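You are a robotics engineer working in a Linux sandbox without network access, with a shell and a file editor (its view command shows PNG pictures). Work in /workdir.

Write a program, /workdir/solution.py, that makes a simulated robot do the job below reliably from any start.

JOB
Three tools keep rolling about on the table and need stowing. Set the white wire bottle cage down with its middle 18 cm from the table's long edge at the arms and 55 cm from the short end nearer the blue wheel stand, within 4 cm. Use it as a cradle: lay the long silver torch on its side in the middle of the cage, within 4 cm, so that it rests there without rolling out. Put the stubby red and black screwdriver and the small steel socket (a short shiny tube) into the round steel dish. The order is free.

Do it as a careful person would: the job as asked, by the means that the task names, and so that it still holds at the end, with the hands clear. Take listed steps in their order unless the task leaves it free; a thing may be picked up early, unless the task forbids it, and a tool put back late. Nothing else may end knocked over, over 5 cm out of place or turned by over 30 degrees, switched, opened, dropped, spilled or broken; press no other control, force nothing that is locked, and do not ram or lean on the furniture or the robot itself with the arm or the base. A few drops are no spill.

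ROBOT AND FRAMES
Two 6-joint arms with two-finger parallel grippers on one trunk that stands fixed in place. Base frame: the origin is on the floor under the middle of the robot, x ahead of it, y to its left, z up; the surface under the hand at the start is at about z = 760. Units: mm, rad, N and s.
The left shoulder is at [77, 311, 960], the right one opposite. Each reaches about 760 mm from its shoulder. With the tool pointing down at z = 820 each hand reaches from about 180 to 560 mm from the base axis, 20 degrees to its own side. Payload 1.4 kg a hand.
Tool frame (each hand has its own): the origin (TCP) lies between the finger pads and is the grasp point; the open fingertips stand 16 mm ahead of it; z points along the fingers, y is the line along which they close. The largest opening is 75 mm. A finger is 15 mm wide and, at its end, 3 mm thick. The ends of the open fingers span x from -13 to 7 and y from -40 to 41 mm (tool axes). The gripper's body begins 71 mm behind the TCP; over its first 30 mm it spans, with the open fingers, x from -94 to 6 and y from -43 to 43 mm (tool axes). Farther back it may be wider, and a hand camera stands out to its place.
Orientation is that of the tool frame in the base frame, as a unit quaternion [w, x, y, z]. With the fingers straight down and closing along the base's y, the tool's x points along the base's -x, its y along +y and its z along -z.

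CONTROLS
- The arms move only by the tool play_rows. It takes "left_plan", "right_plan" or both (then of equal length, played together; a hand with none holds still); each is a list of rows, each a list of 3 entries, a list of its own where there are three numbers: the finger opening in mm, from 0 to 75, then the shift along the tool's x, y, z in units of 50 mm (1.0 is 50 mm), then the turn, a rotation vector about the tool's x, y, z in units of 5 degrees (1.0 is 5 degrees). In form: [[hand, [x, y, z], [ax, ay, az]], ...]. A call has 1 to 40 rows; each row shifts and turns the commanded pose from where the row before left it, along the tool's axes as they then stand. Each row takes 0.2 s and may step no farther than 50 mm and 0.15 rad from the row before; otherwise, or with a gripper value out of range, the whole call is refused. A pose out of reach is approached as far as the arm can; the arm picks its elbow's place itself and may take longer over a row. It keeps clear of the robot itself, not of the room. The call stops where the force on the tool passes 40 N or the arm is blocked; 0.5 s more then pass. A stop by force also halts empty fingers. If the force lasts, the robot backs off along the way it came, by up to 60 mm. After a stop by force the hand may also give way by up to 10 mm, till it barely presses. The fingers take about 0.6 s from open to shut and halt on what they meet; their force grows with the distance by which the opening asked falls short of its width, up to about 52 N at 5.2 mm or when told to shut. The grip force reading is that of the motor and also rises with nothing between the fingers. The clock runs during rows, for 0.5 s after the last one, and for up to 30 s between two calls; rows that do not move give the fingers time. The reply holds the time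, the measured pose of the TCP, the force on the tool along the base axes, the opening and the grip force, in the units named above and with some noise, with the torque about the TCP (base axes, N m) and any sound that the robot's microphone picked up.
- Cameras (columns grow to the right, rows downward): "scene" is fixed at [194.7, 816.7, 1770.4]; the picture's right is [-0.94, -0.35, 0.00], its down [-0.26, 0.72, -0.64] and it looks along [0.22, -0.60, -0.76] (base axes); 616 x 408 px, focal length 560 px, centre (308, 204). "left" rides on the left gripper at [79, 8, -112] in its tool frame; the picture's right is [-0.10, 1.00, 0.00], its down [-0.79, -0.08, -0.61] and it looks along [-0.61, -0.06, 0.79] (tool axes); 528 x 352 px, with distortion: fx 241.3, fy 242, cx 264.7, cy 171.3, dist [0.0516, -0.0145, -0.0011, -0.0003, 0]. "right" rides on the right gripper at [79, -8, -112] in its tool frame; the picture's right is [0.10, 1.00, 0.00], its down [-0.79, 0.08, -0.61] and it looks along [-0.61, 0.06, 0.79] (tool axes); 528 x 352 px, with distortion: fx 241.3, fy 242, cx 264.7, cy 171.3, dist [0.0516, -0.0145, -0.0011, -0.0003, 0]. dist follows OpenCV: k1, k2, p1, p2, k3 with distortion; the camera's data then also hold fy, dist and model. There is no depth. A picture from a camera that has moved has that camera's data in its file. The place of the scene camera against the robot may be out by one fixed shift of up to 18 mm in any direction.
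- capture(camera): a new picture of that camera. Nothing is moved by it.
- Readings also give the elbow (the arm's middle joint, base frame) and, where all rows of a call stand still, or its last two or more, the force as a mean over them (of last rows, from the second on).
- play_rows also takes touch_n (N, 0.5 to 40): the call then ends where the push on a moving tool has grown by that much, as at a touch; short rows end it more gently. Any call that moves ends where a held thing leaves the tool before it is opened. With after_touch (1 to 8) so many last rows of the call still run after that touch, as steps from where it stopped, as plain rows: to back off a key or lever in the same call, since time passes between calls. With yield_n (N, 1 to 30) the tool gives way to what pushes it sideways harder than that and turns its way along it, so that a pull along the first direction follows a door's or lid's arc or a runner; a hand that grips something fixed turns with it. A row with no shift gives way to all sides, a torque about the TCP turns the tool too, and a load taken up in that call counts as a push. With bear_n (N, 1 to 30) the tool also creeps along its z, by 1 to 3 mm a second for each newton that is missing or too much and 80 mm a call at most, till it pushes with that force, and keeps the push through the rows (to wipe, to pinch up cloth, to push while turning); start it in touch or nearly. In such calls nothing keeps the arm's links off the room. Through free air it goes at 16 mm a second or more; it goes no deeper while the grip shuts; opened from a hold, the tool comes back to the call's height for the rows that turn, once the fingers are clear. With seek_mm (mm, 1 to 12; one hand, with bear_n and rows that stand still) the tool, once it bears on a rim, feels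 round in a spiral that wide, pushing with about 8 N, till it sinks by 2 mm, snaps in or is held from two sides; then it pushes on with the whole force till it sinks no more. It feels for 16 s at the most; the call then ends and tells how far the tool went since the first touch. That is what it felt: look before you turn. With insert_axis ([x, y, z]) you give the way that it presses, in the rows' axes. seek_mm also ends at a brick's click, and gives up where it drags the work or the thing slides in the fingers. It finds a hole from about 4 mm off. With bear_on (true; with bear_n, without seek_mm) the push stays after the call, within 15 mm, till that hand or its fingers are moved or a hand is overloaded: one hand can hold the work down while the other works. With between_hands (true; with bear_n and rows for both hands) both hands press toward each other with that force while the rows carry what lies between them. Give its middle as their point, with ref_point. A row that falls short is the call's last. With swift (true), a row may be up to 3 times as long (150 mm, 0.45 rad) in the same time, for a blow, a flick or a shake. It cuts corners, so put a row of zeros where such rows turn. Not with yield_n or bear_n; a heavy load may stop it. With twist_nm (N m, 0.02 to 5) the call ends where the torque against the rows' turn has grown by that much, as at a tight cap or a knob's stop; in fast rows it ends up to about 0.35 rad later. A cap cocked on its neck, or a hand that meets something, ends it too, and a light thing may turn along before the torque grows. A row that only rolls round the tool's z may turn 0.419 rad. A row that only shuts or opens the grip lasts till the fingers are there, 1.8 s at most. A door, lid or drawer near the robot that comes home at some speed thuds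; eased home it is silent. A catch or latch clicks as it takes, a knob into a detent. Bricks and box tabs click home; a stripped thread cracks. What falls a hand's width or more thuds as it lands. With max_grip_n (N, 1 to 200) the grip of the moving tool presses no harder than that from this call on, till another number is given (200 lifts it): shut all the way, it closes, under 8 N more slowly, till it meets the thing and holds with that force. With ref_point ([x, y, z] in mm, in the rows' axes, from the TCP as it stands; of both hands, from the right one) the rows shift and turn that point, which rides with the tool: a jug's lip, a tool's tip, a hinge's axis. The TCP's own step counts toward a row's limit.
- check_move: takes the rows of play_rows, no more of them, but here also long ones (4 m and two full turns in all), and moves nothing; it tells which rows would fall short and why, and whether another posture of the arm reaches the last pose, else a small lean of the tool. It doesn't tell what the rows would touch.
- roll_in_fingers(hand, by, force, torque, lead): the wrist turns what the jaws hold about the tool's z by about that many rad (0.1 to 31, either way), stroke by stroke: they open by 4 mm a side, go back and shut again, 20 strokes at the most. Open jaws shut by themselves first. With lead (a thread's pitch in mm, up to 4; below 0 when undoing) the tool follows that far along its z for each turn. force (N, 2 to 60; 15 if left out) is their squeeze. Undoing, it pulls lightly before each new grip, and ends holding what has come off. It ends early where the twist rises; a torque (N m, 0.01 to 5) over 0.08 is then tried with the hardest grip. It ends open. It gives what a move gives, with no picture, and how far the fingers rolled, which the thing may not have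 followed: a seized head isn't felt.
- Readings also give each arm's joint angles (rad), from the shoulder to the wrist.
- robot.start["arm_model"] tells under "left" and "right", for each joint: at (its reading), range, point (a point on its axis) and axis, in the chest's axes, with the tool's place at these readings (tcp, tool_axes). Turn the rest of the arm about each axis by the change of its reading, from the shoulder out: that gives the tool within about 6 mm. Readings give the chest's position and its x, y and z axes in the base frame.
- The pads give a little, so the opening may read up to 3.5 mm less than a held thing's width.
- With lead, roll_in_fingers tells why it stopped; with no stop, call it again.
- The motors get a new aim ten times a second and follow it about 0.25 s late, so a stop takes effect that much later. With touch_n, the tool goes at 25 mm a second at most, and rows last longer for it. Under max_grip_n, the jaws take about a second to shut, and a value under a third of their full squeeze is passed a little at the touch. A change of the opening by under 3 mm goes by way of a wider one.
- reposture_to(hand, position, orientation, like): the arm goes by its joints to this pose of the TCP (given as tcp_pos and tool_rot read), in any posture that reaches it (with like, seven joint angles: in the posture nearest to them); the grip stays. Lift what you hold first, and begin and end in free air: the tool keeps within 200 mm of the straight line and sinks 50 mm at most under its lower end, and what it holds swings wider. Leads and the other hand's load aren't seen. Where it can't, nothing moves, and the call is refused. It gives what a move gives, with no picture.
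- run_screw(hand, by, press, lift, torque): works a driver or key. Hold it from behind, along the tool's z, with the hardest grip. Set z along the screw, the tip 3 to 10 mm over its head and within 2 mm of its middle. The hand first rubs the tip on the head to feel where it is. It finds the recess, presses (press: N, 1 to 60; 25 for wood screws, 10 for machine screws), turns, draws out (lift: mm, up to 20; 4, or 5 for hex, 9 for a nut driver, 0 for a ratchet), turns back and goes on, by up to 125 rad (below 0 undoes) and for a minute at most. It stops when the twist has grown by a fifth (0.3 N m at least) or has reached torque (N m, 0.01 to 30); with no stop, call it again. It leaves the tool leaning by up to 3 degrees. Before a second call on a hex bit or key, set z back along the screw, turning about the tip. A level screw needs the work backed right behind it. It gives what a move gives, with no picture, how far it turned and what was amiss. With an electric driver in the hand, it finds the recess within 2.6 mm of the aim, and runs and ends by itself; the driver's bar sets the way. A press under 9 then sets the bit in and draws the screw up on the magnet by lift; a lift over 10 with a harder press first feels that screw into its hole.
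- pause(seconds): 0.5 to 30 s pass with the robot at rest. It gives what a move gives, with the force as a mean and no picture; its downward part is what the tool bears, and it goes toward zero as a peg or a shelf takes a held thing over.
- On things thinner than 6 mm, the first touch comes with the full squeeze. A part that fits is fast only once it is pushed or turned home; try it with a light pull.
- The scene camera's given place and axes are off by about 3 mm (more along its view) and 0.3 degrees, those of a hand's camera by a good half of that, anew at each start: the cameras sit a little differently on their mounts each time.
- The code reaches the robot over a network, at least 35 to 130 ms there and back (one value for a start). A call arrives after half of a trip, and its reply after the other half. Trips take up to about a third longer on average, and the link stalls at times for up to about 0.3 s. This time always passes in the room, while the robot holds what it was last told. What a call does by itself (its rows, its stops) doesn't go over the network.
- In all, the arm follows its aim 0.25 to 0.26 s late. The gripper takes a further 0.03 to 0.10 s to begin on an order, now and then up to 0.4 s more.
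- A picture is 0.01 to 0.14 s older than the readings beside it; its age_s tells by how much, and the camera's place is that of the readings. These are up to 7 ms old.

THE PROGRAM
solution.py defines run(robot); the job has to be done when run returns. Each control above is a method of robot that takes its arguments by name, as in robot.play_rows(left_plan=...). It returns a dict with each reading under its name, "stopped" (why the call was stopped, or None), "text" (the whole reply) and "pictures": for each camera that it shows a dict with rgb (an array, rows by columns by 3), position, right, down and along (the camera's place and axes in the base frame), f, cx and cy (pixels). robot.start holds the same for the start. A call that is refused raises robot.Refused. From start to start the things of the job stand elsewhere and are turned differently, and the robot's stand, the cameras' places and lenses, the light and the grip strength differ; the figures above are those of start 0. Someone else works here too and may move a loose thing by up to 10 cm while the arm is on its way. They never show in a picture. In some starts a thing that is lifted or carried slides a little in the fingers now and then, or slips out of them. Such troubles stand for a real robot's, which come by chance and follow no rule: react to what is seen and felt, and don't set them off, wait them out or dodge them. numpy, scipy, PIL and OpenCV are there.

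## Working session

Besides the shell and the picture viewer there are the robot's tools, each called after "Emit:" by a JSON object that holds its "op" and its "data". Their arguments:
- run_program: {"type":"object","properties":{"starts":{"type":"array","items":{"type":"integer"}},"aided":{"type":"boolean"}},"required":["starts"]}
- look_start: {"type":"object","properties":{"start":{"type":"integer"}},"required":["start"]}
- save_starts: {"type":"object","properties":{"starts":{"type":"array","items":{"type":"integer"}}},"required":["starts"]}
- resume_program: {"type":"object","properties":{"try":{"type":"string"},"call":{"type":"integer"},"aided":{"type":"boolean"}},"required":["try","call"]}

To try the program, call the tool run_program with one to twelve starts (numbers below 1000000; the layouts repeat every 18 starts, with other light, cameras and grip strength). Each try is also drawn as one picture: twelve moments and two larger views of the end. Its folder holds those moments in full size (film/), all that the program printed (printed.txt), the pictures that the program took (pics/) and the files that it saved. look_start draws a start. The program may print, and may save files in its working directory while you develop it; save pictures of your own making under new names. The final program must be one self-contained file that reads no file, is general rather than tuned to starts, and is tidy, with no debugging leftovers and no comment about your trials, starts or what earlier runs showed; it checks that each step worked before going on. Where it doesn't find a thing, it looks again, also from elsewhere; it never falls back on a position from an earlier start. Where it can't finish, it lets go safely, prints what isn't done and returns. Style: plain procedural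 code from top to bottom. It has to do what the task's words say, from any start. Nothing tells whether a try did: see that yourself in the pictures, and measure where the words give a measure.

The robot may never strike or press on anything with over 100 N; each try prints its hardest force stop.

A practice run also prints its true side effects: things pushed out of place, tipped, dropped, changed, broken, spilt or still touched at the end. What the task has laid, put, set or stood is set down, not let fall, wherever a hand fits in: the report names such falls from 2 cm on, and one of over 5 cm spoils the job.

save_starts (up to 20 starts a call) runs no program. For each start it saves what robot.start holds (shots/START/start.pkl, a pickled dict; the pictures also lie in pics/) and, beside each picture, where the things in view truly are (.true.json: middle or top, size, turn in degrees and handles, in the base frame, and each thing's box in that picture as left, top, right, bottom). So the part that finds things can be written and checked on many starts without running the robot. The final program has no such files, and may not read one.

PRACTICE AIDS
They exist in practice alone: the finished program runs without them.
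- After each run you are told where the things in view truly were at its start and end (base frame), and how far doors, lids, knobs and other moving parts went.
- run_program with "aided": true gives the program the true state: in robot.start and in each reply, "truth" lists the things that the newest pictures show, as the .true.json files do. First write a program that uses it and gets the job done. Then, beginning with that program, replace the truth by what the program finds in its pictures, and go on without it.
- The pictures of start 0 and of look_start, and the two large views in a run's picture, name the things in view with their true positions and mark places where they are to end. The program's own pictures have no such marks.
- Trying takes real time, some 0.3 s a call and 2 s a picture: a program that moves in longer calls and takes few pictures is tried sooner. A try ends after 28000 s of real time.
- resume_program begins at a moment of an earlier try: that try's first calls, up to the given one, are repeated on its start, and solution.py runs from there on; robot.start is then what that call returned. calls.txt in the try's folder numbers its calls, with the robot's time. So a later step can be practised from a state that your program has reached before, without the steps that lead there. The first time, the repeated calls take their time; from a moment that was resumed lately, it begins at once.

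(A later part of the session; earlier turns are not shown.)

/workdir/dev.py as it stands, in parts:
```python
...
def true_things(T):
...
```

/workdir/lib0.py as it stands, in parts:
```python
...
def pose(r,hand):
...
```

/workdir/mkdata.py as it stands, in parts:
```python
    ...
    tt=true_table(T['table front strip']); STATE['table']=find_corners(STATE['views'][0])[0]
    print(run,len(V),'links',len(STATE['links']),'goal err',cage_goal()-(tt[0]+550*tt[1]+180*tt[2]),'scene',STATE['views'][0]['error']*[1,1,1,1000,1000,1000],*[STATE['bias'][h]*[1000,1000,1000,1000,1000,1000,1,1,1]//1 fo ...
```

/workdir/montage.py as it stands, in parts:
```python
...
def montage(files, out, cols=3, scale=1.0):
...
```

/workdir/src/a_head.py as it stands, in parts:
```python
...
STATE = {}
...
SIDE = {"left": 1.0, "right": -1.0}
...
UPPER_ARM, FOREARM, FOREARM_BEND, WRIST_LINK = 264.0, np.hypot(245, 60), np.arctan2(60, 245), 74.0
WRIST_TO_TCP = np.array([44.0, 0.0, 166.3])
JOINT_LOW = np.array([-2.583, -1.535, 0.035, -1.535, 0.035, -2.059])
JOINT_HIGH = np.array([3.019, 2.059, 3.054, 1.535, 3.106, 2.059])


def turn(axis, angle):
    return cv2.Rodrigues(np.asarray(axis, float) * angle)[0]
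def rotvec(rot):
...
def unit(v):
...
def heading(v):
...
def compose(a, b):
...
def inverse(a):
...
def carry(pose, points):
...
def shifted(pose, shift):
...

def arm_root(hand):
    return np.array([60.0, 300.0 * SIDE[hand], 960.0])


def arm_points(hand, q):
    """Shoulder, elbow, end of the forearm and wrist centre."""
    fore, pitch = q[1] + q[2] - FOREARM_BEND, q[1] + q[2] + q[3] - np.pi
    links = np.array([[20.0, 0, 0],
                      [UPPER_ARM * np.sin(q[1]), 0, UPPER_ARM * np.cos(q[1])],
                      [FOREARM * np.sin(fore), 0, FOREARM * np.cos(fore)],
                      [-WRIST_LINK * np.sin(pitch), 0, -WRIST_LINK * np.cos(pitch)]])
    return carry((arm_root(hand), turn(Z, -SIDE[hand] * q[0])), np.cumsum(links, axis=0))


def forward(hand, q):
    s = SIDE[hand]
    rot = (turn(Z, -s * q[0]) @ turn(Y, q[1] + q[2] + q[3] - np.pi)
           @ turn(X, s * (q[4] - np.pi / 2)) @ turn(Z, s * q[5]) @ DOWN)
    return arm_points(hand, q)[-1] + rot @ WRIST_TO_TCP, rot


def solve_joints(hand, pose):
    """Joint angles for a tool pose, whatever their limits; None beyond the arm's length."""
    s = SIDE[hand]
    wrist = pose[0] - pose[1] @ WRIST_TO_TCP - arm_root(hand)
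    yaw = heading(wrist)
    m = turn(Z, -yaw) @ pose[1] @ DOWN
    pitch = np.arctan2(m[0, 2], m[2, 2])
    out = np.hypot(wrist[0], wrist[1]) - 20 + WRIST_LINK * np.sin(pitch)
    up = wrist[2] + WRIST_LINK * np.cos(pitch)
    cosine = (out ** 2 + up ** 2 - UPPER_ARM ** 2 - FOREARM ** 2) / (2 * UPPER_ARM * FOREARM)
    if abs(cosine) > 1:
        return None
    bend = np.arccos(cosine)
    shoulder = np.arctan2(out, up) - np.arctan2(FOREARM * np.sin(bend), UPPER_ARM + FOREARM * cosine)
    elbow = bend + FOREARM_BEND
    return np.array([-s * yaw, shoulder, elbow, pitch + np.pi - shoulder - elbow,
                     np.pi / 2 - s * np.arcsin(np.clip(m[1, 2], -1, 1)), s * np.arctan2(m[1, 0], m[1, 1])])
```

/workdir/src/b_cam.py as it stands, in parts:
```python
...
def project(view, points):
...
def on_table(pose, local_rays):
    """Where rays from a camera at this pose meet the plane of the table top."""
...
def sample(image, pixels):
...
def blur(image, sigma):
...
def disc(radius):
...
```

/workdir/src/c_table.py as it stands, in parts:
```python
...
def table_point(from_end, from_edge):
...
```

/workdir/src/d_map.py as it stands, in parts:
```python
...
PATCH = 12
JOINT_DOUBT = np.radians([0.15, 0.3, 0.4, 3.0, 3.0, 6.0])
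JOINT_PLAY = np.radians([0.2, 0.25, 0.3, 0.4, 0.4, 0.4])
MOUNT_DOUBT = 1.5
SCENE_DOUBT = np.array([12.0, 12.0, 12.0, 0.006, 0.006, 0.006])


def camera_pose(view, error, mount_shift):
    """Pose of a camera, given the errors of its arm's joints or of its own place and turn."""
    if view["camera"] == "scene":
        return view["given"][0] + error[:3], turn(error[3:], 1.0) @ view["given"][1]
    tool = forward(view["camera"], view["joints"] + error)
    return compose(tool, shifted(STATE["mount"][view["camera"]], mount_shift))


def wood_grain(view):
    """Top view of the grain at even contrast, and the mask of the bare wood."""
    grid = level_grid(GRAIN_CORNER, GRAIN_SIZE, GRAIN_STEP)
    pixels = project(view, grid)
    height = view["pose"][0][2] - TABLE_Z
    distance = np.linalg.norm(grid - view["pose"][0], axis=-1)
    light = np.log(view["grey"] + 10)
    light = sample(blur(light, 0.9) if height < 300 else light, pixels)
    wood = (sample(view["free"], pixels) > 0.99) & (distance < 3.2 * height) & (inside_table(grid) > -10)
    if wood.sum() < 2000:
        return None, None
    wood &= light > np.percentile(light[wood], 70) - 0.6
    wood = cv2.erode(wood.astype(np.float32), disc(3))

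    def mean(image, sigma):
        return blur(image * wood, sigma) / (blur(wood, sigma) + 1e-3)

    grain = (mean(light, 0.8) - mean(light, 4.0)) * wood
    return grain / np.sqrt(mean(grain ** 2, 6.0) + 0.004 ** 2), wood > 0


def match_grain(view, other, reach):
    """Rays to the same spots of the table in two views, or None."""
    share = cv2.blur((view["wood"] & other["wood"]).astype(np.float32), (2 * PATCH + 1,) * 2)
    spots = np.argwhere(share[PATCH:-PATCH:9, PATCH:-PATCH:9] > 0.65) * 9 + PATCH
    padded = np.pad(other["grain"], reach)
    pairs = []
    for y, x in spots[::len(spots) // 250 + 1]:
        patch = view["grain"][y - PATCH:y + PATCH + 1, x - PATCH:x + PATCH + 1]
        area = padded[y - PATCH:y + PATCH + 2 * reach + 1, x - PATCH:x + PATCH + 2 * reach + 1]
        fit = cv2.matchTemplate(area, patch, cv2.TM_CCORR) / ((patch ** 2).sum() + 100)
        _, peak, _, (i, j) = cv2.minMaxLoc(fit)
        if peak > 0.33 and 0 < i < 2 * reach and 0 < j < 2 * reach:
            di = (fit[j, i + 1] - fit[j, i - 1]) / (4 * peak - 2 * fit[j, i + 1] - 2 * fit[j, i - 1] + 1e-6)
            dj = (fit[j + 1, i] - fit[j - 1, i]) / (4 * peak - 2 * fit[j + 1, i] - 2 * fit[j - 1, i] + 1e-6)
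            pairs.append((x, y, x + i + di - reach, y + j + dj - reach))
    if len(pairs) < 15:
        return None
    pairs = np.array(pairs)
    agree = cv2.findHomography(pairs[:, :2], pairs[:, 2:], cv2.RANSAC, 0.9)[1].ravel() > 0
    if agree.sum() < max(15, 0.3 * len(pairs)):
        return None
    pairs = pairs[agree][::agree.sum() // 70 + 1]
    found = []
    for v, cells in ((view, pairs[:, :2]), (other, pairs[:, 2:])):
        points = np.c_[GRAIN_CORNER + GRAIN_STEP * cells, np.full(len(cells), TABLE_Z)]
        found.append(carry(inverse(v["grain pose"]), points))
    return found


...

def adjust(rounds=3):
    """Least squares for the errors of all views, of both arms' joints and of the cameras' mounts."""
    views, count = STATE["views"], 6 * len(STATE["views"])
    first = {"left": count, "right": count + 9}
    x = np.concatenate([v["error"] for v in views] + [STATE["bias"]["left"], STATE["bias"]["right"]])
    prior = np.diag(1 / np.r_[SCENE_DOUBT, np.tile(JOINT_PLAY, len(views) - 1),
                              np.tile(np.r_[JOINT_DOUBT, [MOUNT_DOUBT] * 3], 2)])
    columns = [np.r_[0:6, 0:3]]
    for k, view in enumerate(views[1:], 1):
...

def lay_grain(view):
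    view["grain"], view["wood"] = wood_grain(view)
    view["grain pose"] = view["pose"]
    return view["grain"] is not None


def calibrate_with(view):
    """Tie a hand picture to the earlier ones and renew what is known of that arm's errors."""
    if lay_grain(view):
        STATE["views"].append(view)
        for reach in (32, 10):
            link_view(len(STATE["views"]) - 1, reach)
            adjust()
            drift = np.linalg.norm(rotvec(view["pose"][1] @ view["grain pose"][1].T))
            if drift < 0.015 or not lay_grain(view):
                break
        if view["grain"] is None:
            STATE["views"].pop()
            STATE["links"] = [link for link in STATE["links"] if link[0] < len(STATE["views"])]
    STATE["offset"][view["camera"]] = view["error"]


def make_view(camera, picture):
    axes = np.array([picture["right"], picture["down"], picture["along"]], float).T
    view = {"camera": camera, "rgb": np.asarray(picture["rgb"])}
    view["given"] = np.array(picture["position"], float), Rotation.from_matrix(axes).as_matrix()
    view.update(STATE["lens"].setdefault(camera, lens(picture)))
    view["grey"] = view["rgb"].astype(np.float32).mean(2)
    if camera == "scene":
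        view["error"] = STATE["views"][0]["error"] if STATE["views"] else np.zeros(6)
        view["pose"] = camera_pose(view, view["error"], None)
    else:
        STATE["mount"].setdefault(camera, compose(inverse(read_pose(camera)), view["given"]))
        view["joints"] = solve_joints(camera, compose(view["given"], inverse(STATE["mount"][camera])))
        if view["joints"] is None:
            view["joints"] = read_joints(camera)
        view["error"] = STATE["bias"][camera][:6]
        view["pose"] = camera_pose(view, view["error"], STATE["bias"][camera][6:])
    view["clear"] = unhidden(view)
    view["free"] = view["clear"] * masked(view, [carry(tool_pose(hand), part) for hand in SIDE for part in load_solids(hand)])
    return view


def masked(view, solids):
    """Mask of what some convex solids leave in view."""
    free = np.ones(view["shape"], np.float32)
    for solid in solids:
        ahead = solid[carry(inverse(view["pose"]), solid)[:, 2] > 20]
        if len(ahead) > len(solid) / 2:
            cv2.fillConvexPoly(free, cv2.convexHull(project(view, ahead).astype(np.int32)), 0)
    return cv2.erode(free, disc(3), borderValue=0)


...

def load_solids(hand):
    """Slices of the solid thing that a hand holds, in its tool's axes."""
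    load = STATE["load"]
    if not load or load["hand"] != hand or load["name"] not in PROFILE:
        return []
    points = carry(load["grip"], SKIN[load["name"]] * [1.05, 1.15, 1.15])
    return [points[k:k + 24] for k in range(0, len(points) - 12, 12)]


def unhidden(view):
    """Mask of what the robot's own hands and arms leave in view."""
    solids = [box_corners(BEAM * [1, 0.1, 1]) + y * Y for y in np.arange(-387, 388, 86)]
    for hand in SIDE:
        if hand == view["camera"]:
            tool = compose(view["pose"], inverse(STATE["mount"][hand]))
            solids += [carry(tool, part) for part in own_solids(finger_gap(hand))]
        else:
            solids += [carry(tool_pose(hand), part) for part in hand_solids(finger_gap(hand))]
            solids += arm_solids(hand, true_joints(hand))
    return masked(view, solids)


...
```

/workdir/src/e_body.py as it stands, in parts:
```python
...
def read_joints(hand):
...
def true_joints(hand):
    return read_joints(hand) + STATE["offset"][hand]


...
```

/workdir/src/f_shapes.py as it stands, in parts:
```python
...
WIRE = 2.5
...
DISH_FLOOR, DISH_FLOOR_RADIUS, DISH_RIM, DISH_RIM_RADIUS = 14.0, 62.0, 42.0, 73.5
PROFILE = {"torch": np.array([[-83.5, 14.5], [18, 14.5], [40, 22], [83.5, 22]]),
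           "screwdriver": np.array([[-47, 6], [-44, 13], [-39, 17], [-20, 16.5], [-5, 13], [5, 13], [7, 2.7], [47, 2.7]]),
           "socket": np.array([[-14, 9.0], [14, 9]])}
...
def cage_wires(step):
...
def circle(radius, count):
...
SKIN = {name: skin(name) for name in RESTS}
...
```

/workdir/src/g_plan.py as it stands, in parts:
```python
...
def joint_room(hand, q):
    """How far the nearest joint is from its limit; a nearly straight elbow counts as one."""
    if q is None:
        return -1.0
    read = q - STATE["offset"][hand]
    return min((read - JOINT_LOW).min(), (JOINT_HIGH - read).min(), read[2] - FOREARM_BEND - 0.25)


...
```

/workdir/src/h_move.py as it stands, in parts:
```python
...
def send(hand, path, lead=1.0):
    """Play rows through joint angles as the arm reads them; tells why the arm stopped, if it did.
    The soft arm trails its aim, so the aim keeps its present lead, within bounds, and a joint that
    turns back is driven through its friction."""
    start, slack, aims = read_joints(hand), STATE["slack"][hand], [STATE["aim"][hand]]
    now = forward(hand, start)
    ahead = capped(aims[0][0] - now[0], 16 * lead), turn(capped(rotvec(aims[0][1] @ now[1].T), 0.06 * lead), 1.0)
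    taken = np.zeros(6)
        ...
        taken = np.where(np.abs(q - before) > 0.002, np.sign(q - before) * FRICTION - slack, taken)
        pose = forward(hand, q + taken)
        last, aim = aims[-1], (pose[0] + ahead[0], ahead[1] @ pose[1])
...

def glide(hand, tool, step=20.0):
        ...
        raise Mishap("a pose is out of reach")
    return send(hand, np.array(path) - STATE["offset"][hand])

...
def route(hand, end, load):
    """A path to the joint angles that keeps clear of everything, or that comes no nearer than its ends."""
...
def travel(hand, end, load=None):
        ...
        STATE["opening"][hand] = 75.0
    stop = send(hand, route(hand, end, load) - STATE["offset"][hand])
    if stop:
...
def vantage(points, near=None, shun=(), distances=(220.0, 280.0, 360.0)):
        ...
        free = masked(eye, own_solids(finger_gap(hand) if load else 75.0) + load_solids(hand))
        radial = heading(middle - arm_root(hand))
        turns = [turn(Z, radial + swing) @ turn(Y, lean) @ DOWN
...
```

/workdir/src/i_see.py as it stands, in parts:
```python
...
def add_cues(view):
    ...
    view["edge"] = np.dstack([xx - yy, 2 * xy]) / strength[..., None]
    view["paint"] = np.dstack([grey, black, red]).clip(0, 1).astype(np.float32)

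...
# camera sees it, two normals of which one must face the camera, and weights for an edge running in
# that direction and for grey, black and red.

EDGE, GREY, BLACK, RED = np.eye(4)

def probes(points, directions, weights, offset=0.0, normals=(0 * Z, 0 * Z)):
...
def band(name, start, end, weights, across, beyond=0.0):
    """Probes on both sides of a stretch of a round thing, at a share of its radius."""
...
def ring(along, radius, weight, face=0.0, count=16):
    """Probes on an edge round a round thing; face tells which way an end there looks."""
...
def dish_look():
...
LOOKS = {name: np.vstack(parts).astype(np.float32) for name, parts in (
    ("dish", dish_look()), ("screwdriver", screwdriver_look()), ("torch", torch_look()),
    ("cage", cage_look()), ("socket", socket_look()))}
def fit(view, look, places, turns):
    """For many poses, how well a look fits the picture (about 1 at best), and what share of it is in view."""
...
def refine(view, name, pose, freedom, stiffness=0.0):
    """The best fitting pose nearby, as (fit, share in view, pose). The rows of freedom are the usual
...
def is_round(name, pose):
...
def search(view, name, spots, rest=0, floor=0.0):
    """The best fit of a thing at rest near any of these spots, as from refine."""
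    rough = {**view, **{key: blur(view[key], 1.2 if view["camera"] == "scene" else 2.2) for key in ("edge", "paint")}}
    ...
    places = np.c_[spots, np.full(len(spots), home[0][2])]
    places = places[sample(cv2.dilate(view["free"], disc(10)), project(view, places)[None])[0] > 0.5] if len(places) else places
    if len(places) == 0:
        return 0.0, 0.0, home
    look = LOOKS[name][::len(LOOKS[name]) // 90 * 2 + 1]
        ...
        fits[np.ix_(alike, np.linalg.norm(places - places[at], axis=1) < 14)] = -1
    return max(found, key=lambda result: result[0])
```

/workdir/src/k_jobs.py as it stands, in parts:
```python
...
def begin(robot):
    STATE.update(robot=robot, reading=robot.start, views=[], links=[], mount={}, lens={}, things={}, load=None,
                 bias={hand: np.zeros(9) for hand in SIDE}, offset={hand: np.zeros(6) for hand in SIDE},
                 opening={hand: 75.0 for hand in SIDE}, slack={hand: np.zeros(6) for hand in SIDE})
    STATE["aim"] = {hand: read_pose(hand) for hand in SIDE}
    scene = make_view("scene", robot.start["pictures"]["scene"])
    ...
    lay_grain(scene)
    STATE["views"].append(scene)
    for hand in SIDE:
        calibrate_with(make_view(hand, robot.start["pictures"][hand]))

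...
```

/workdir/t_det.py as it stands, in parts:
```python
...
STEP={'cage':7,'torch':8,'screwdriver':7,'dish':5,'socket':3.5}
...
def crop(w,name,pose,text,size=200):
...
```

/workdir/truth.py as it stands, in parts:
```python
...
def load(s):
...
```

```bash
cd /workdir; export OMP_NUM_THREADS=1
python - <<'EOF'
def sub(f,*pairs):
    s=open(f).read()
    for a,b in pairs:
        assert s.count(a)==1,(f,a,s.count(a)); s=s.replace(a,b)
    open(f,'w').write(s)
sub('src/a_head.py',
('''JOINT_HIGH = np.array([3.019, 2.059, 3.054, 1.535, 3.106, 2.059])
''','''JOINT_HIGH = np.array([3.019, 2.059, 3.054, 1.535, 3.106, 2.059])
READ_ROOT = {hand: (np.array([60.0, 300.0 * side, 960.0]), np.eye(3)) for hand, side in SIDE.items()}
TRUE_ROOT = dict(READ_ROOT)
'''),
('''def arm_root(hand):
    return np.array([60.0, 300.0 * SIDE[hand], 960.0])


def arm_points(hand, q):''','''def arm_points(hand, q, root=None):'''),
('''    return carry((arm_root(hand), turn(Z, -SIDE[hand] * q[0])), np.cumsum(links, axis=0))


def forward(hand, q):
    s = SIDE[hand]
    rot = (turn(Z, -s * q[0])''','''    return carry(root or TRUE_ROOT[hand], np.cumsum(links, axis=0) @ turn(Z, SIDE[hand] * q[0]))


def forward(hand, q, root=None):
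    s, root = SIDE[hand], root or TRUE_ROOT[hand]
    rot = (root[1] @ turn(Z, -s * q[0])'''),
('return arm_points(hand, q)[-1] + rot','return arm_points(hand, q, root)[-1] + rot'),
('def solve_joints(hand, pose):','def solve_joints(hand, pose, root=None):'),
('''    s = SIDE[hand]
    wrist = pose[0] - pose[1] @ WRIST_TO_TCP - arm_root(hand)''','''    s, pose = SIDE[hand], compose(inverse(root or TRUE_ROOT[hand]), pose)
    wrist = pose[0] - pose[1] @ WRIST_TO_TCP'''))
s=open('src/d_map.py').read()
a,b=s.index('JOINT_DOUBT ='),s.index('def wood_grain')
s=s[:a]+'''SCENE_DOUBT = np.array([12.0, 12.0, 12.0, 0.006, 0.006, 0.006])
JOINT_PLAY = np.radians([0.15, 0.2, 0.2, 0.25, 0.25, 0.25])
# An arm's errors: its six joints, the shift of its camera, and the shift and the tilt of its root.
ARM_DOUBT = np.r_[np.radians([0.4, 0.5, 0.4, 3.0, 3.0, 3.0]), 1.8, 1.8, 1.0, 20.0, 20.0, 20.0, 0.005, 0.005]
ARM_USUAL = np.r_[np.zeros(13), -0.015]
TRIMMED_AT, TRIM_DOUBT = np.array([0.0, 0.0, 2.0, 1.14, np.pi / 2, 0.0]), 2.5


def sag(q):
    upper, fore = np.sin(q[1]), np.sin(q[1] + q[2] - FOREARM_BEND)
    return np.array([0, 0.009 * upper + 0.005 * fore, 0.007 * fore, 0, 0, 0])


def root_pose(hand, errors):
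    return READ_ROOT[hand][0] + errors[9:12], turn([errors[12], errors[13], 0], 1.0)


def camera_pose(view, errors):
    """Pose of a camera, given the errors of its arm or of its own place and turn."""
    hand = view["camera"]
    if hand == "scene":
        return view["given"][0] + errors[:3], turn(errors[3:6], 1.0) @ view["given"][1]
    tool = forward(hand, view["joints"] + errors[:6], root_pose(hand, errors))
    return compose(tool, shifted(STATE["mount"][hand], errors[6:9]))


def trim_miss(hand, errors):
    """How far the TCP lies from its reading in the middle of the arm's range, where it is trimmed to be right."""
    true = forward(hand, TRIMMED_AT + sag(TRIMMED_AT) + errors[:6], root_pose(hand, errors))
    return true[0] - forward(hand, TRIMMED_AT, READ_ROOT[hand])[0]


'''+s[b:]
a,b=s.index('def adjust'),s.index('def lay_grain')
s=s[:a]+'''def adjust(rounds=2):
    """Least squares for the errors of both arms and of each view."""
    views, size = STATE["views"], len(ARM_DOUBT)
    x = np.concatenate([STATE["errors"][hand] for hand in SIDE] + [view["error"] for view in views])
    arms = {hand: np.arange(size) + k * size for k, hand in enumerate(SIDE)}
    doubt = np.r_[ARM_DOUBT, ARM_DOUBT, SCENE_DOUBT, np.tile(JOINT_PLAY, len(views) - 1)]
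    usual = np.concatenate([ARM_USUAL, ARM_USUAL, np.zeros(6)] + [sag(view["joints"]) for view in views[1:]])
    prior, columns = np.eye(len(x)), [2 * size + np.arange(6)]
    for k, view in enumerate(views[1:], 1):
        prior[columns[0] + 6 * k, arms[view["camera"]][:6]] = -1
        columns.append(np.r_[columns[0] + 6 * k, arms[view["camera"]][6:]])
    prior, usual = prior / doubt[:, None], usual / doubt

    def nudged(c):
        return x[c] + np.vstack([np.zeros(len(c)), 1e-5 * np.eye(len(c))])

    def add(both, values, weight):
        change = (values[1:] - values[0]) / 1e-5
        np.add.at(normal, np.ix_(both, both), (change * weight) @ change.T)
        np.add.at(slope, both, (change * weight) @ values[0])

    for _ in range(rounds):
        normal, slope = prior.T @ prior, prior.T @ (prior @ x - usual)
        for hand, c in arms.items():
            add(c, np.array([trim_miss(hand, errors) for errors in nudged(c)]), 1 / TRIM_DOUBT ** 2)
        poses = [[camera_pose(view, errors) for errors in nudged(c)] for view, c in zip(views, columns)]
        for a, b, rays_a, rays_b in STATE["links"]:
            hits_a = np.array([on_table(pose, rays_a).ravel() for pose in poses[a]])
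            hits_b = np.array([on_table(pose, rays_b).ravel() for pose in poses[b]])
            misses = np.vstack([hits_a - hits_b[0], hits_a[0] - hits_b[1:]])
            blurring = 2.0 if b == 0 else np.repeat(np.hypot(rays_a[:, 2], rays_b[:, 2]), 2) / 350
            add(np.r_[columns[a], columns[b]], misses, 1 / (blurring ** 2 + misses[0] ** 2 / (1 + np.median(misses[0] ** 2))))
        x = x - np.linalg.solve(normal, slope)
    for hand, c in arms.items():
        STATE["errors"][hand], TRUE_ROOT[hand] = x[c], root_pose(hand, x[c])
    for view, c in zip(views, columns):
        view["error"], view["pose"] = x[c][:6], camera_pose(view, x[c])


'''+s[b:]
open('src/d_map.py','w').write(s)
sub('src/d_map.py',
('camera_pose(view, view["error"], None)','camera_pose(view, view["error"])'),
('''compose(view["given"], inverse(STATE["mount"][camera])))''','''compose(view["given"], inverse(STATE["mount"][camera])), READ_ROOT[camera])'''),
('''        view["error"] = STATE["bias"][camera][:6]
        view["pose"] = camera_pose(view, view["error"], STATE["bias"][camera][6:])''','''        view["error"] = STATE["errors"][camera][:6] + sag(view["joints"])
        view["pose"] = camera_pose(view, np.r_[view["error"], STATE["errors"][camera][6:]])'''),
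('''            tool = compose(view["pose"], inverse(STATE["mount"][hand]))
''','''            tool = forward(hand, view["joints"] + view["error"])
'''),
('''    STATE["offset"][view["camera"]] = view["error"]
''','''    STATE["offset"][view["camera"]] = view["error"] - sag(view["joints"])
'''))
sub('src/e_body.py',('''    return read_joints(hand) + STATE["offset"][hand]
''','''    return read_joints(hand) + STATE["offset"][hand] + sag(read_joints(hand))


def as_read(hand, q):
    return q - STATE["offset"][hand] - sag(q)
'''))
sub('src/g_plan.py',('read = q - STATE["offset"][hand]','read = as_read(hand, q)'))
sub('src/h_move.py',
('now = forward(hand, start)','now = forward(hand, start, READ_ROOT[hand])'),
('pose = forward(hand, q + taken)','pose = forward(hand, q + taken, READ_ROOT[hand])'),
('return send(hand, np.array(path) - STATE["offset"][hand])','return send(hand, [as_read(hand, q) for q in path])'),
('stop = send(hand, route(hand, end, load) - STATE["offset"][hand])','stop = send(hand, [as_read(hand, q) for q in route(hand, end, load)])'),
('heading(middle - arm_root(hand))','heading(middle - READ_ROOT[hand][0])'))
sub('src/k_jobs.py',('bias={hand: np.zeros(9) for hand in SIDE}','errors={hand: ARM_USUAL for hand in SIDE}'),
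('''    STATE["aim"] = {hand''','''    TRUE_ROOT.update(READ_ROOT)
    STATE["aim"] = {hand'''),
('''    STATE["views"].append(scene)
''','''    STATE["views"].append(scene)
    adjust()
'''))
sub('mkdata.py',("*[STATE['bias'][h]*[1000,1000,1000,1000,1000,1000,1,1,1]//1 for h in SIDE]","*[(STATE['errors'][h]*np.r_[[1000]*6,[1]*6,1000,1000]).round().astype(int) for h in SIDE]"))
EOF
cat > /tmp/sub.py <<'EOF'
def sub(f,*pairs):
    s=open(f).read()
    for a,b in pairs:
        assert s.count(a)==1,(f,a,s.count(a)); s=s.replace(a,b)
    open(f,'w').write(s)
def cut(f,a,b,new):
    s=open(f).read(); i=s.index(a); j=s.index(b,i) if b else len(s); open(f,'w').write(s[:i]+new+s[j:])
EOF
cp /tmp/sub.py sub.py
time python mkdata.py 012_start3 012_start6 012_start41 009_start3 011_start18; python mkdata.py $(seq 0 38) > /tmp/m1.txt & python mkdata.py $(seq 39 77) > /tmp/m2.txt; wait; cat /tmp/m1.txt /tmp/m2.txt | cut -c1-48 | column -c 200
```

```text
012_start3 16 links 56 goal err [1.72 0.51] scene [-2.29 -1.08 -8.11 -2.57 -3.06  1.66] [ -1   1   0  25  11  -3   1   1   0   7  -2   0  -1 -16] [ -8  -3   1 -58 -53  42  -3  -2   1 -11  -9  -1  -3 -13]
012_start6 16 links 58 goal err [0.62 0.08] scene [ -2.09   5.63 -13.9    2.52  -1.96  -1.16] [  0   3  -2  50  17 -39   2   2  -1  12  -4  -3   1 -20] [ -3   4   3  65 -11 -20  -2   0   0  19  -1  -2   0 -13]
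012_start41 16 links 58 goal err [-1.78 -2.46] scene [ 4.17 -3.33 -8.46  1.36 -1.12 -2.94] [-10  -4   1 -16 -34  36  -1   2   0  -2   4  -1   1 -17] [ -4  -6  -1   3   2 -44  -2   2   0   2   4  -4  -1 -14]
009_start3 12 links 43 goal err [ 0.26 -0.22] scene [-2.06 -0.9  -8.48 -2.73 -2.48  1.07] [  0   1  -2  31  12  -2   1   0   0   7  -1   0   0 -15] [ -8  -6   5 -64 -51  42  -2  -2   1 -11  -9  -1  -4 -11]
011_start18 11 links 42 goal err [ 0.78 -0.8 ] scene [ -6.46   2.19 -15.66   1.49   0.28   0.75] [  5   0  -3 -60  35 -13   1   1  -1 -14  -4   6   0  -9] [ -1  -3   1  24  22  99  -3   1   0   8  -2  -2   1 -13]
real	0m12.276s
user	0m11.938s
sys	0m0.501s
bash: column: command not found
```

```bash
cd /workdir; cat /tmp/m1.txt /tmp/m2.txt | sed 's/ scene.*//; s/goal err//; s/links//' | tr -s ' ' | paste - - - - - -
```

```text
0 3 3 [0.22 0.08]	1 3 2 [-1.52 -4.35]	2 3 3 [ 3.61 -4.08]	3 3 3 [1.54 2.38]	4 3 3 [ 0.11 -3.51]	5 3 3 [ 1. -0.51]
6 3 3 [ 1.08 -0.02]	7 3 2 [-0.06 1.31]	8 3 3 [0.93 2.21]	9 3 3 [1.39 1.77]	10 3 2 [0.33 1.97]	11 3 3 [-1.02 -1.56]
12 3 2 [ 2.61 -4.17]	13 3 3 [-0.72 -0.7 ]	14 3 3 [0.09 0.94]	15 3 3 [ 2.06 -3.62]	16 3 3 [1.41 0.81]	17 3 3 [ 2.51 -1.91]
18 3 3 [-1.55 -0.36]	19 3 3 [-0.23 -1.09]	20 3 3 [ 0.83 -3.48]	21 3 3 [ 0. -2.03]	22 3 3 [-1.15 -2.86]	23 3 3 [-0.93 -4.33]
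24 3 3 [ 2.37 -4.06]	25 3 3 [ 1.32 -0.17]	26 3 3 [-1.04 0.54]	27 3 3 [-1.09 2.18]	28 3 3 [-2.14 -2.57]	29 3 3 [2.43 2.35]
30 3 3 [0.71 0.11]	31 3 3 [-2.1 -0.67]	32 3 3 [0.35 1.76]	33 3 3 [4.44 0.01]	34 3 3 [ 0.42 -2.36]	35 3 3 [ 2.48 -1.76]
36 3 3 [ 2.32 -0.75]	37 3 3 [ 1.45 -2.49]	38 3 2 [-1.93 0.11]	39 3 3 [-0.73 2.33]	40 3 3 [-1.64 -4.31]	41 3 3 [-2.77 -3.31]
42 3 3 [-0.47 -3.53]	43 3 3 [ 1.23 -0.33]	44 3 3 [-0.38 -3.41]	45 3 3 [-0.94 0.06]	46 3 2 [-1.75 -1.23]	47 3 3 [ 1.99 -0.8 ]
48 3 2 [ 3.12 -0.11]	49 3 3 [0.1 0.38]	50 3 3 [-0.86 -2.75]	51 3 3 [2.83 0.37]	52 3 2 [-1.57 -4.26]	53 3 1 [-26.97 17.96]
54 3 2 [ 1.24 -1.34]	55 3 3 [-4.11 -5.28]	56 3 2 [-9.63 4.94]	57 3 3 [ 0.04 -3.35]	58 3 3 [-0.92 -2.97]	59 3 3 [-1.5 -3.17]
60 3 3 [ 0.42 -3.38]	61 3 1 [2.94 1.36]	62 3 3 [ 0.17 -5.78]	63 3 3 [0.96 0.2 ]	64 3 0 [-16.38 1.58]	65 3 3 [1.85 0.61]
66 3 3 [ 3.91 -4.07]	67 3 0 [-15.5 7.14]	68 3 3 [ 0.41 -2.08]	69 3 3 [1.75 0.5 ]	70 3 3 [ 0.01 -0.05]	71 3 3 [ 2.78 -2. ]
72 3 3 [-0.44 -0.23]	73 3 3 [-3.42 -2.47]	74 3 2 [ 0.86 -0.07]	75 3 3 [-2.09 -3.44]	76 3 3 [-0.68 -3.31]	77 3 3 [-1.24 -2.63]
```

```bash
cd /workdir; export OMP_NUM_THREADS=1
python - <<'EOF'
from sub import *
sub('src/i_see.py',
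('view["paint"] = np.dstack([grey, black, red])','view["paint"] = np.dstack([grey, black, red, blur((xx + yy) / strength, 1.0)])'),
('EDGE, GREY, BLACK, RED = np.eye(4)','EDGE, GREY, BLACK, RED, BUSY = np.eye(5)'),
('and for grey, black and red.','and for grey, black, red and edges of any kind.'),
('''    places = places[sample(cv2.dilate(view["free"], disc(10)), project(view, places)[None])[0] > 0.5] if len(places) else places
''','''    if len(places):
        sight = view["pose"][0] - places
        places = places[(sample(cv2.dilate(view["free"], disc(10)), project(view, places)[None])[0] > 0.5)
                        & (sight[:, 2] > 0.4 * np.linalg.norm(sight, axis=1))]
'''),
('return 0.0, 0.0, home','return []'),
('    return max(found, key=lambda result: result[0])','    return found'),
('The best fit of a thing at rest near any of these spots, as from refine.','The best few fits of a thing at rest near any of these spots, as from refine.'))
sub('src/d_map.py',('return cv2.erode(free, disc(3), borderValue=0)','return cv2.erode(free, disc(4), borderValue=0)'),
('''    points = carry(load["grip"], SKIN[load["name"]] * [1.05, 1.15, 1.15])
    return [points[k:k + 24] for k in range(0, len(points) - 12, 12)]
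''','''    return slices(load["name"], load["grip"], 1.15)
'''),
('''def load_solids(hand):''','''def slices(name, pose, swell=1.0):
    """A solid thing as convex parts."""
    points = carry(pose, SKIN[name] * [swell ** 0.3, swell, swell])
    return [points] if name == "dish" else [points[k:k + 24] for k in range(0, len(points) - 12, 12)]


def load_solids(hand):'''))
EOF
cat > t_feat.py <<'EOF'
from t_det import *
def around(z,r,w,n=16): return probes(z*X+r*np.roll(circle(1.0,n),1,axis=1),X,w)
cp,cd=cage_wires(7.0); hi=cp[:,2]>12
def cg(m,w,o): return np.vstack([probes(cp[m],cd[m],w,s) for s in {o,-o}])
out=circle(1.0,48); iw=(DISH_RIM_RADIUS-DISH_FLOOR_RADIUS)*Z-(DISH_RIM-DISH_FLOOR)*out
GR={'torch':dict(e_bar=band('torch',-80,15,EDGE,1),e_cone=band('torch',22,38,EDGE,1),e_head=band('torch',42,80,EDGE,1),tail=ring(-83.5,14,1,-1),head=ring(83.5,22,1,1),
    groove=np.vstack([ring(x,22,1) for x in (50,57,64)]),g_bar=band('torch',-78,-14,GREY,.3),g_cone=band('torch',16,40,GREY,.3),g_head=band('torch',42,78,GREY,.5),g_out=band('torch',-78,78,GREY,1,6),k_out=band('torch',-78,78,BLACK,1,6),b_out=band('torch',-78,78,BUSY,1,8),
    k_in=band('torch',16,78,BLACK,.4),k_in2=band('torch',-78,-14,BLACK,.4),switch=probes(np.array([[x,y,15.5] for x in(-3,2,7) for y in(-2,2)]),X,BLACK),knurl=band('torch',-55,-14,BUSY,.3),sw_e=np.vstack([probes(np.array([[x,y,15.5] for x in(-3,2,7) for y in(-5.5,5.5)]),X,EDGE),probes(np.array([[x,y,15.5] for x in(-7,10) for y in(-2,0,2)]),Y,EDGE)])),
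 'screwdriver':dict(e_h=band('screwdriver',-38,3,EDGE,1),e_s=band('screwdriver',12,44,EDGE,1),r_cap=band('screwdriver',-44,-41,RED,.5),r_col=band('screwdriver',-2,4,RED,.5),k=band('screwdriver',-32,-14,BLACK,.5),r_mid=band('screwdriver',-32,-14,RED,.5),r_out=band('screwdriver',-44,4,RED,1,5),k_out=band('screwdriver',-44,44,BLACK,1,6),ring1=ring(-39,17,1),ring2=ring(-5,13,1),tip=band('screwdriver',36,44,BLACK,0)),
 'socket':dict(outer=ring(14,9,1,1,20),inner=ring(14,6.8,1,1,20),side=band('socket',-11,11,EDGE,1),foot=ring(-14,9,1,-1),g=band('socket',13,14,GREY,.5),k=band('socket',13,14,BLACK,.5),gring=around(14,8,GREY),b_out=around(10,19,BUSY),g_out=around(10,16,GREY),k_out=around(10,16,BLACK),k_body=band('socket',-10,-3,BLACK,.4),g_body=band('socket',-10,-3,GREY,.4),busy=around(14,8,BUSY)),
 'cage':dict(g_hi=cg(hi,GREY,0),g_lo=cg(~hi,GREY,0),e_hi=cg(hi,EDGE,WIRE),e_lo=cg(~hi,EDGE,WIRE),go_hi=cg(hi,GREY,7),eo_hi=cg(hi,EDGE,8),k_hi=cg(hi,BLACK,0),k_lo=cg(~hi,BLACK,0),ko=cg(hi,BLACK,7),b=cg(hi,BUSY,8),plate=probes(np.outer(np.arange(-30,31,10),X)+4*Z,X,GREY)),
 'dish':dict(rim=dish_look()[0],floor=dish_look()[1],calm=probes(40*out+14*Z,X,BUSY),g=probes(40*out+14*Z,X,GREY))}
if __name__=='__main__':
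    R=[]
    for w in views(sys.argv[2:]):
        T=true_things(w['truth']); free=cv2.erode(w['free'].astype(np.float32),disc(1))
        for name in LOOKS:
            w['free']=free
            if not(w['load'] and w['load']['name']==name):
                st=STEP[name]; g=np.mgrid[100:1200:st,0:350:st].reshape(2,-1).T; C=search(w,name,table_point(g[:,:1],g[:,1:]))
                if name in T: C+=search(w,name,T[name][0][:2]+np.mgrid[-12:13:3,-12:13:3].reshape(2,-1).T)[:2]
                for f,sh,pose in C:
                    err=np.r_[(pose[0]-T[name][0])[:2],0 if is_round(name,pose) else np.degrees(rotvec(pose[1]@T[name][1].T)[2])] if name in T else np.full(3,999.)
                    F=[fit(w,g.astype(np.float32),pose[0][None],pose[1][None]) for g in GR[name].values()]
                    R.append(dict(id=w['id'],cam=w['camera'],name=name,f=f,sh=sh,err=err,pose=pose,F=np.nan_to_num([a[0]*(0.75*b[0]+0.25)/(0.75*sh+0.25) for a,b in F]),known=name in T))
                best=[c for c in C if name in T and np.linalg.norm((c[2][0]-T[name][0])[:2])<20 and c[1]>0.5]
                if name in T and name!='cage': free=free*masked(w,slices(name,max(best,key=lambda c:c[0])[2] if best else T[name]))
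    pickle.dump(R,open(sys.argv[1],'wb'))
EOF
time (python t_feat.py /tmp/f1.pkl 012_start3 012_start6 $(seq 0 36) & python t_feat.py /tmp/f2.pkl 012_start41 $(seq 37 77); wait)
cat > t_learn.py <<'EOF'
from t_feat import *
R=sum([pickle.load(open(f,'rb')) for f in ('/tmp/f1.pkl','/tmp/f2.pkl')],[])
for name in LOOKS:
    A=[r for r in R if r['name']==name and r['sh']>0.5 and r['id'].split(':')[0] not in('53','56','64','67','61')]
    best={}
    for r in A:
        if np.hypot(*r['err'][:2])<14 and abs(r['err'][2])<12 and r['f']>best.get(r['id'],{'f':-9})['f']: best[r['id']]=r
    P=[r for r in best.values() if r['sh']>0.65]; N=[r for r in A if r['known'] and(np.hypot(*r['err'][:2])>25 or abs(r['err'][2])>30)]
    Xf=np.array([r['F'] for r in P+N]); y=np.r_[np.ones(len(P)),-np.ones(len(N))]; wt=np.where(y>0,1/len(P),3/len(N))
    s=minimize(lambda v:(wt*np.logaddexp(0,-y*(Xf@v[1:]+v[0]))).sum()+0.0006*(v[1:]**2).sum(),np.zeros(Xf.shape[1]+1)).x
    sc=Xf@s[1:]+s[0]; old=np.array([r['f'] for r in P+N])
    print('\n',name,len(P),len(N),'bias %.1f'%s[0])
    print('  '.join('%s %.1f (%.2f/%.2f)'%(k,w,a,b) for k,w,a,b in zip(GR[name],s[1:],Xf[y>0].mean(0),Xf[y<0].mean(0))))
    for t,v in (('old',old),('new',sc)): print('  ',t,'pos',np.percentile(v[y>0],[0,3,10,25,50]),'neg',np.sort(v[y<0])[::-1][[0,1,2,5,10,20]])
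    E=np.array([r['err'] for r in P if r['cam']!='scene']); L=np.array([r['err'][:2]@r['pose'][1][:2,:2] for r in P if r['cam']!='scene']); print('   err sd',E.std(0),'local mean',L.mean(0))
    o=np.argsort(sc); pickle.dump([(P+N)[k] for k in o[y[o]>0][:8]]+[(P+N)[k] for k in o[y[o]<0][::-1][:8]],open(f'/tmp/w_{name}.pkl','wb'))
EOF
python t_learn.py
```

```text
 dish 162 313 bias -7.5
rim 9.5 (0.71/0.28)  floor 8.1 (0.73/0.13)  calm -3.0 (0.13/0.54)  g 0.3 (0.67/0.28)
   old pos [0.52 0.58 0.62 0.66 0.73] neg [0.42 0.42 0.41 0.38 0.38 0.35]
   new pos [0.09 0.8  2.09 3.59 5.47] neg [-1.44 -1.67 -1.91 -2.49 -2.62 -3.01]
   err sd [1.33 1.38 0.  ] local mean [-0.14  0.72]

 screwdriver 167 680 bias -15.1
e_h 7.3 (0.65/0.42)  e_s 5.8 (0.52/0.40)  r_cap 0.2 (0.71/0.30)  r_col 6.4 (0.95/0.41)  k 1.5 (0.66/0.69)  r_mid 0.6 (0.03/0.01)  r_out -2.1 (0.00/0.01)  k_out -0.6 (0.06/0.22)  ring1 7.1 (0.43/0.11)  ring2 2.2 (0.40/0.12)  tip 0.0 (0.43/0.35)
   old pos [0.42 0.47 0.53 0.58 0.65] neg [0.65 0.64 0.63 0.62 0.6  0.58]
   new pos [-3.56 -0.39  0.43  2.09  3.79] neg [ 0.98  0.89  0.48 -0.13 -0.57 -0.95]
   err sd [1.97 2.4  1.82] local mean [ 0.24 -0.58]

 torch 181 911 bias -10.3
e_bar 7.7 (0.64/0.47)  e_cone -2.4 (0.53/0.56)  e_head 3.8 (0.57/0.41)  tail 1.4 (0.30/0.21)  head 6.7 (0.42/0.10)  groove 2.3 (-0.12/-0.15)  g_bar -0.9 (0.67/0.55)  g_cone 1.3 (0.67/0.52)  g_head 4.2 (0.53/0.35)  g_out -5.0 (0.04/0.07)  k_out 1.2 (0.15/0.10)  b_out 0.7 (0.40/0.36)  k_in -4.4 (0.06/0.09)  k_in2 -0.6 (0.01/0.03)  switch 2.1 (0.17/0.07)  knurl 0.7 (0.61/0.53)  sw_e -3.4 (-0.06/0.01)
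   old pos [0.33 0.42 0.45 0.49 0.52] neg [0.58 0.58 0.58 0.58 0.57 0.55]
   new pos [-3.97 -1.73 -0.63  0.81  2.28] neg [ 2.33  2.3   1.71  0.54  0.39 -0.03]
   err sd [1.81 2.75 1.39] local mean [-0.78 -0.63]

 cage 101 680 bias -6.3
g_hi 6.4 (0.50/0.32)  g_lo 5.5 (0.70/0.33)  e_hi 8.0 (0.41/0.21)  e_lo 0.5 (0.40/0.27)  go_hi -3.6 (0.16/0.22)  eo_hi -4.7 (0.10/0.10)  k_hi -2.4 (0.00/0.20)  k_lo -2.4 (0.00/0.22)  ko -2.7 (0.00/0.20)  b 1.9 (0.38/0.37)  plate -4.0 (0.61/0.38)
   old pos [0.17 0.24 0.29 0.35 0.4 ] neg [0.48 0.48 0.42 0.39 0.37 0.35]
   new pos [-2.57 -1.26 -0.24  0.67  1.51] neg [1.31 1.31 1.1  1.02 0.55 0.19]
   err sd [1.46 1.67 0.65] local mean [-0.08  0.13]

 socket 147 949 bias -7.7
outer 4.5 (0.72/0.41)  inner 3.1 (0.74/0.41)  side 3.1 (0.42/0.06)  foot 7.3 (0.57/0.09)  g -1.1 (0.43/0.50)  k 2.5 (0.55/0.67)  gring 1.7 (0.40/0.42)  b_out -3.8 (0.31/0.55)  g_out -3.0 (0.07/0.30)  k_out 0.1 (0.04/0.32)  k_body -3.6 (0.02/0.34)  g_body 0.6 (0.16/0.25)  busy 0.8 (0.88/0.79)
   old pos [0.36 0.41 0.53 0.59 0.64] neg [0.61 0.6  0.6  0.59 0.57 0.56]
   new pos [-2.65 -0.97  1.58  3.32  4.61] neg [ 0.12 -0.43 -0.47 -0.75 -1.09 -1.45]
   err sd [1.37 1.46 0.  ] local mean [0.   0.16]
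real	4m36.247s
user	8m54.925s
sys	0m5.830s
```

```bash
cd /workdir; export OMP_NUM_THREADS=1
cat > t_worst.py <<'EOF'
from t_det import *
ims=[]
for name in sys.argv[1:]:
    for r in pickle.load(open(f'/tmp/w_{name}.pkl','rb')):
        n,k=r['id'].split(':'); w=pickle.load(open(f'data/{n}.pkl','rb'))[int(k)]
        ims.append(crop(w,name,r['pose'],'%s %.2f %.2f'%(r['id'][-9:],r['f'],r['sh']),190))
montage(ims,'v/a.png',8)
EOF
python t_worst.py torch cage screwdriver socket
```

```text
(no output)
```

View /workdir/v/a.png

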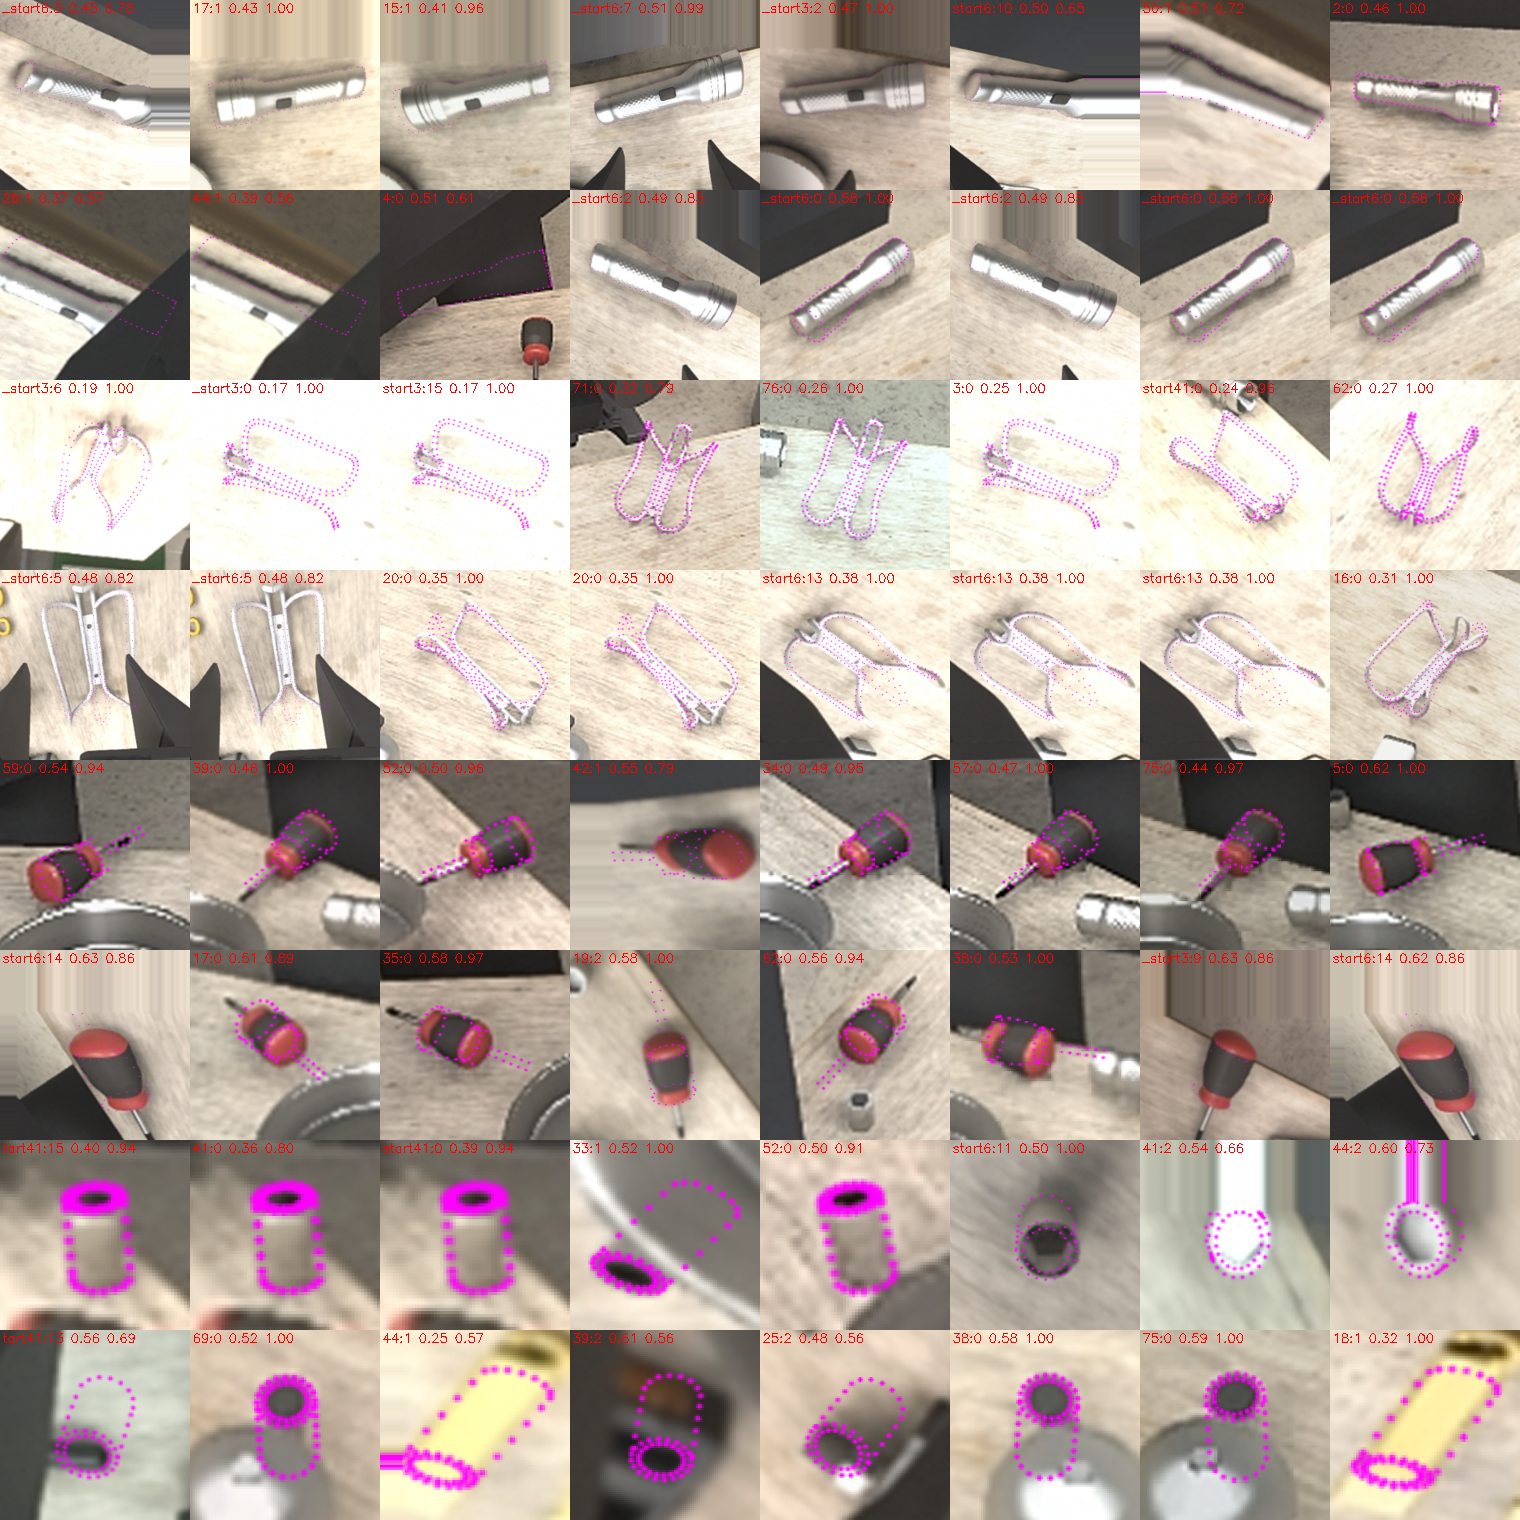

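```bash
cd /workdir; export OMP_NUM_THREADS=1
cat > t_avg.py <<'EOF'
from t_det import *
R=sum([pickle.load(open(f,'rb')) for f in ('/tmp/f1.pkl','/tmp/f2.pkl')],[])
best={}
for r in R:
    if r['cam']!='scene' and r['sh']>0.9 and np.hypot(*r['err'][:2])<6 and abs(r['err'][2])<6 and r['f']>best.get((r['id'],r['name']),{'f':-9})['f']: best[r['id'],r['name']]=r
acc={n:[] for n in ('torch','screwdriver')}
xs=np.arange(-100,100,.5); 
for w in views(['012_start3','012_start6','012_start41']+[str(k) for k in range(78)]):
    for name in acc:
        r=best.get((w['id'],name))
        if not r: continue
        pose=r['pose']; s=unit(pose[0]-w['pose'][0])
        if abs(s@pose[1][:,0])>0.45: continue
        ys=np.arange(-32,32,.5); rad=np.interp(xs,*PROFILE[name].T)
        # (a) silhouette plane, +y = lower side ; (b) top surface
        a=unit(np.cross(pose[1][:,0],s)); a*=np.sign(a[2])
        P=pose[0]+xs[None,:,None]*pose[1][:,0]-ys[:,None,None]*a
        Q=carry(pose,np.stack(np.broadcast_arrays(xs[None],ys[:,None],np.sqrt(np.maximum(rad[None]**2-ys[:,None]**2,0))),-1))
        t=project(w,pose[0]+5*pose[1][:,0])-project(w,pose[0]); ang=np.arctan2(t[1],t[0]); o=[]
        for G in (P,Q):
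            px=project(w,G); e=sample(w['edge'],px); e=-(e[...,0]*np.cos(2*ang)+e[...,1]*np.sin(2*ang)); p=sample(w['paint'],px)
            o.append(np.hstack([sample(w['rgb'],px)[:,:,::-1],255*p[...,[1,0,2]],255*np.dstack([(-e).clip(0),e.clip(0),e*0])]))
        acc[name].append((np.vstack(o),s[2]))
ims=[]
for name,A in acc.items():
    print(name,len(A),np.percentile([a[1] for a in A],[10,50,90]))
    im=np.mean([a[0] for a in A],0).clip(0,255).astype(np.uint8)
    for x in range(0,1200,20): im[:4 if x%100 else 10,x]=255; im[128:132 if x%100 else 138,x]=255
    ims.append(im)
montage(ims,'v/a.png',1,1.35)
EOF
python t_avg.py
```

```text
torch 25 [-0.96 -0.83 -0.6 ]
screwdriver 61 [-0.98 -0.95 -0.87]
```

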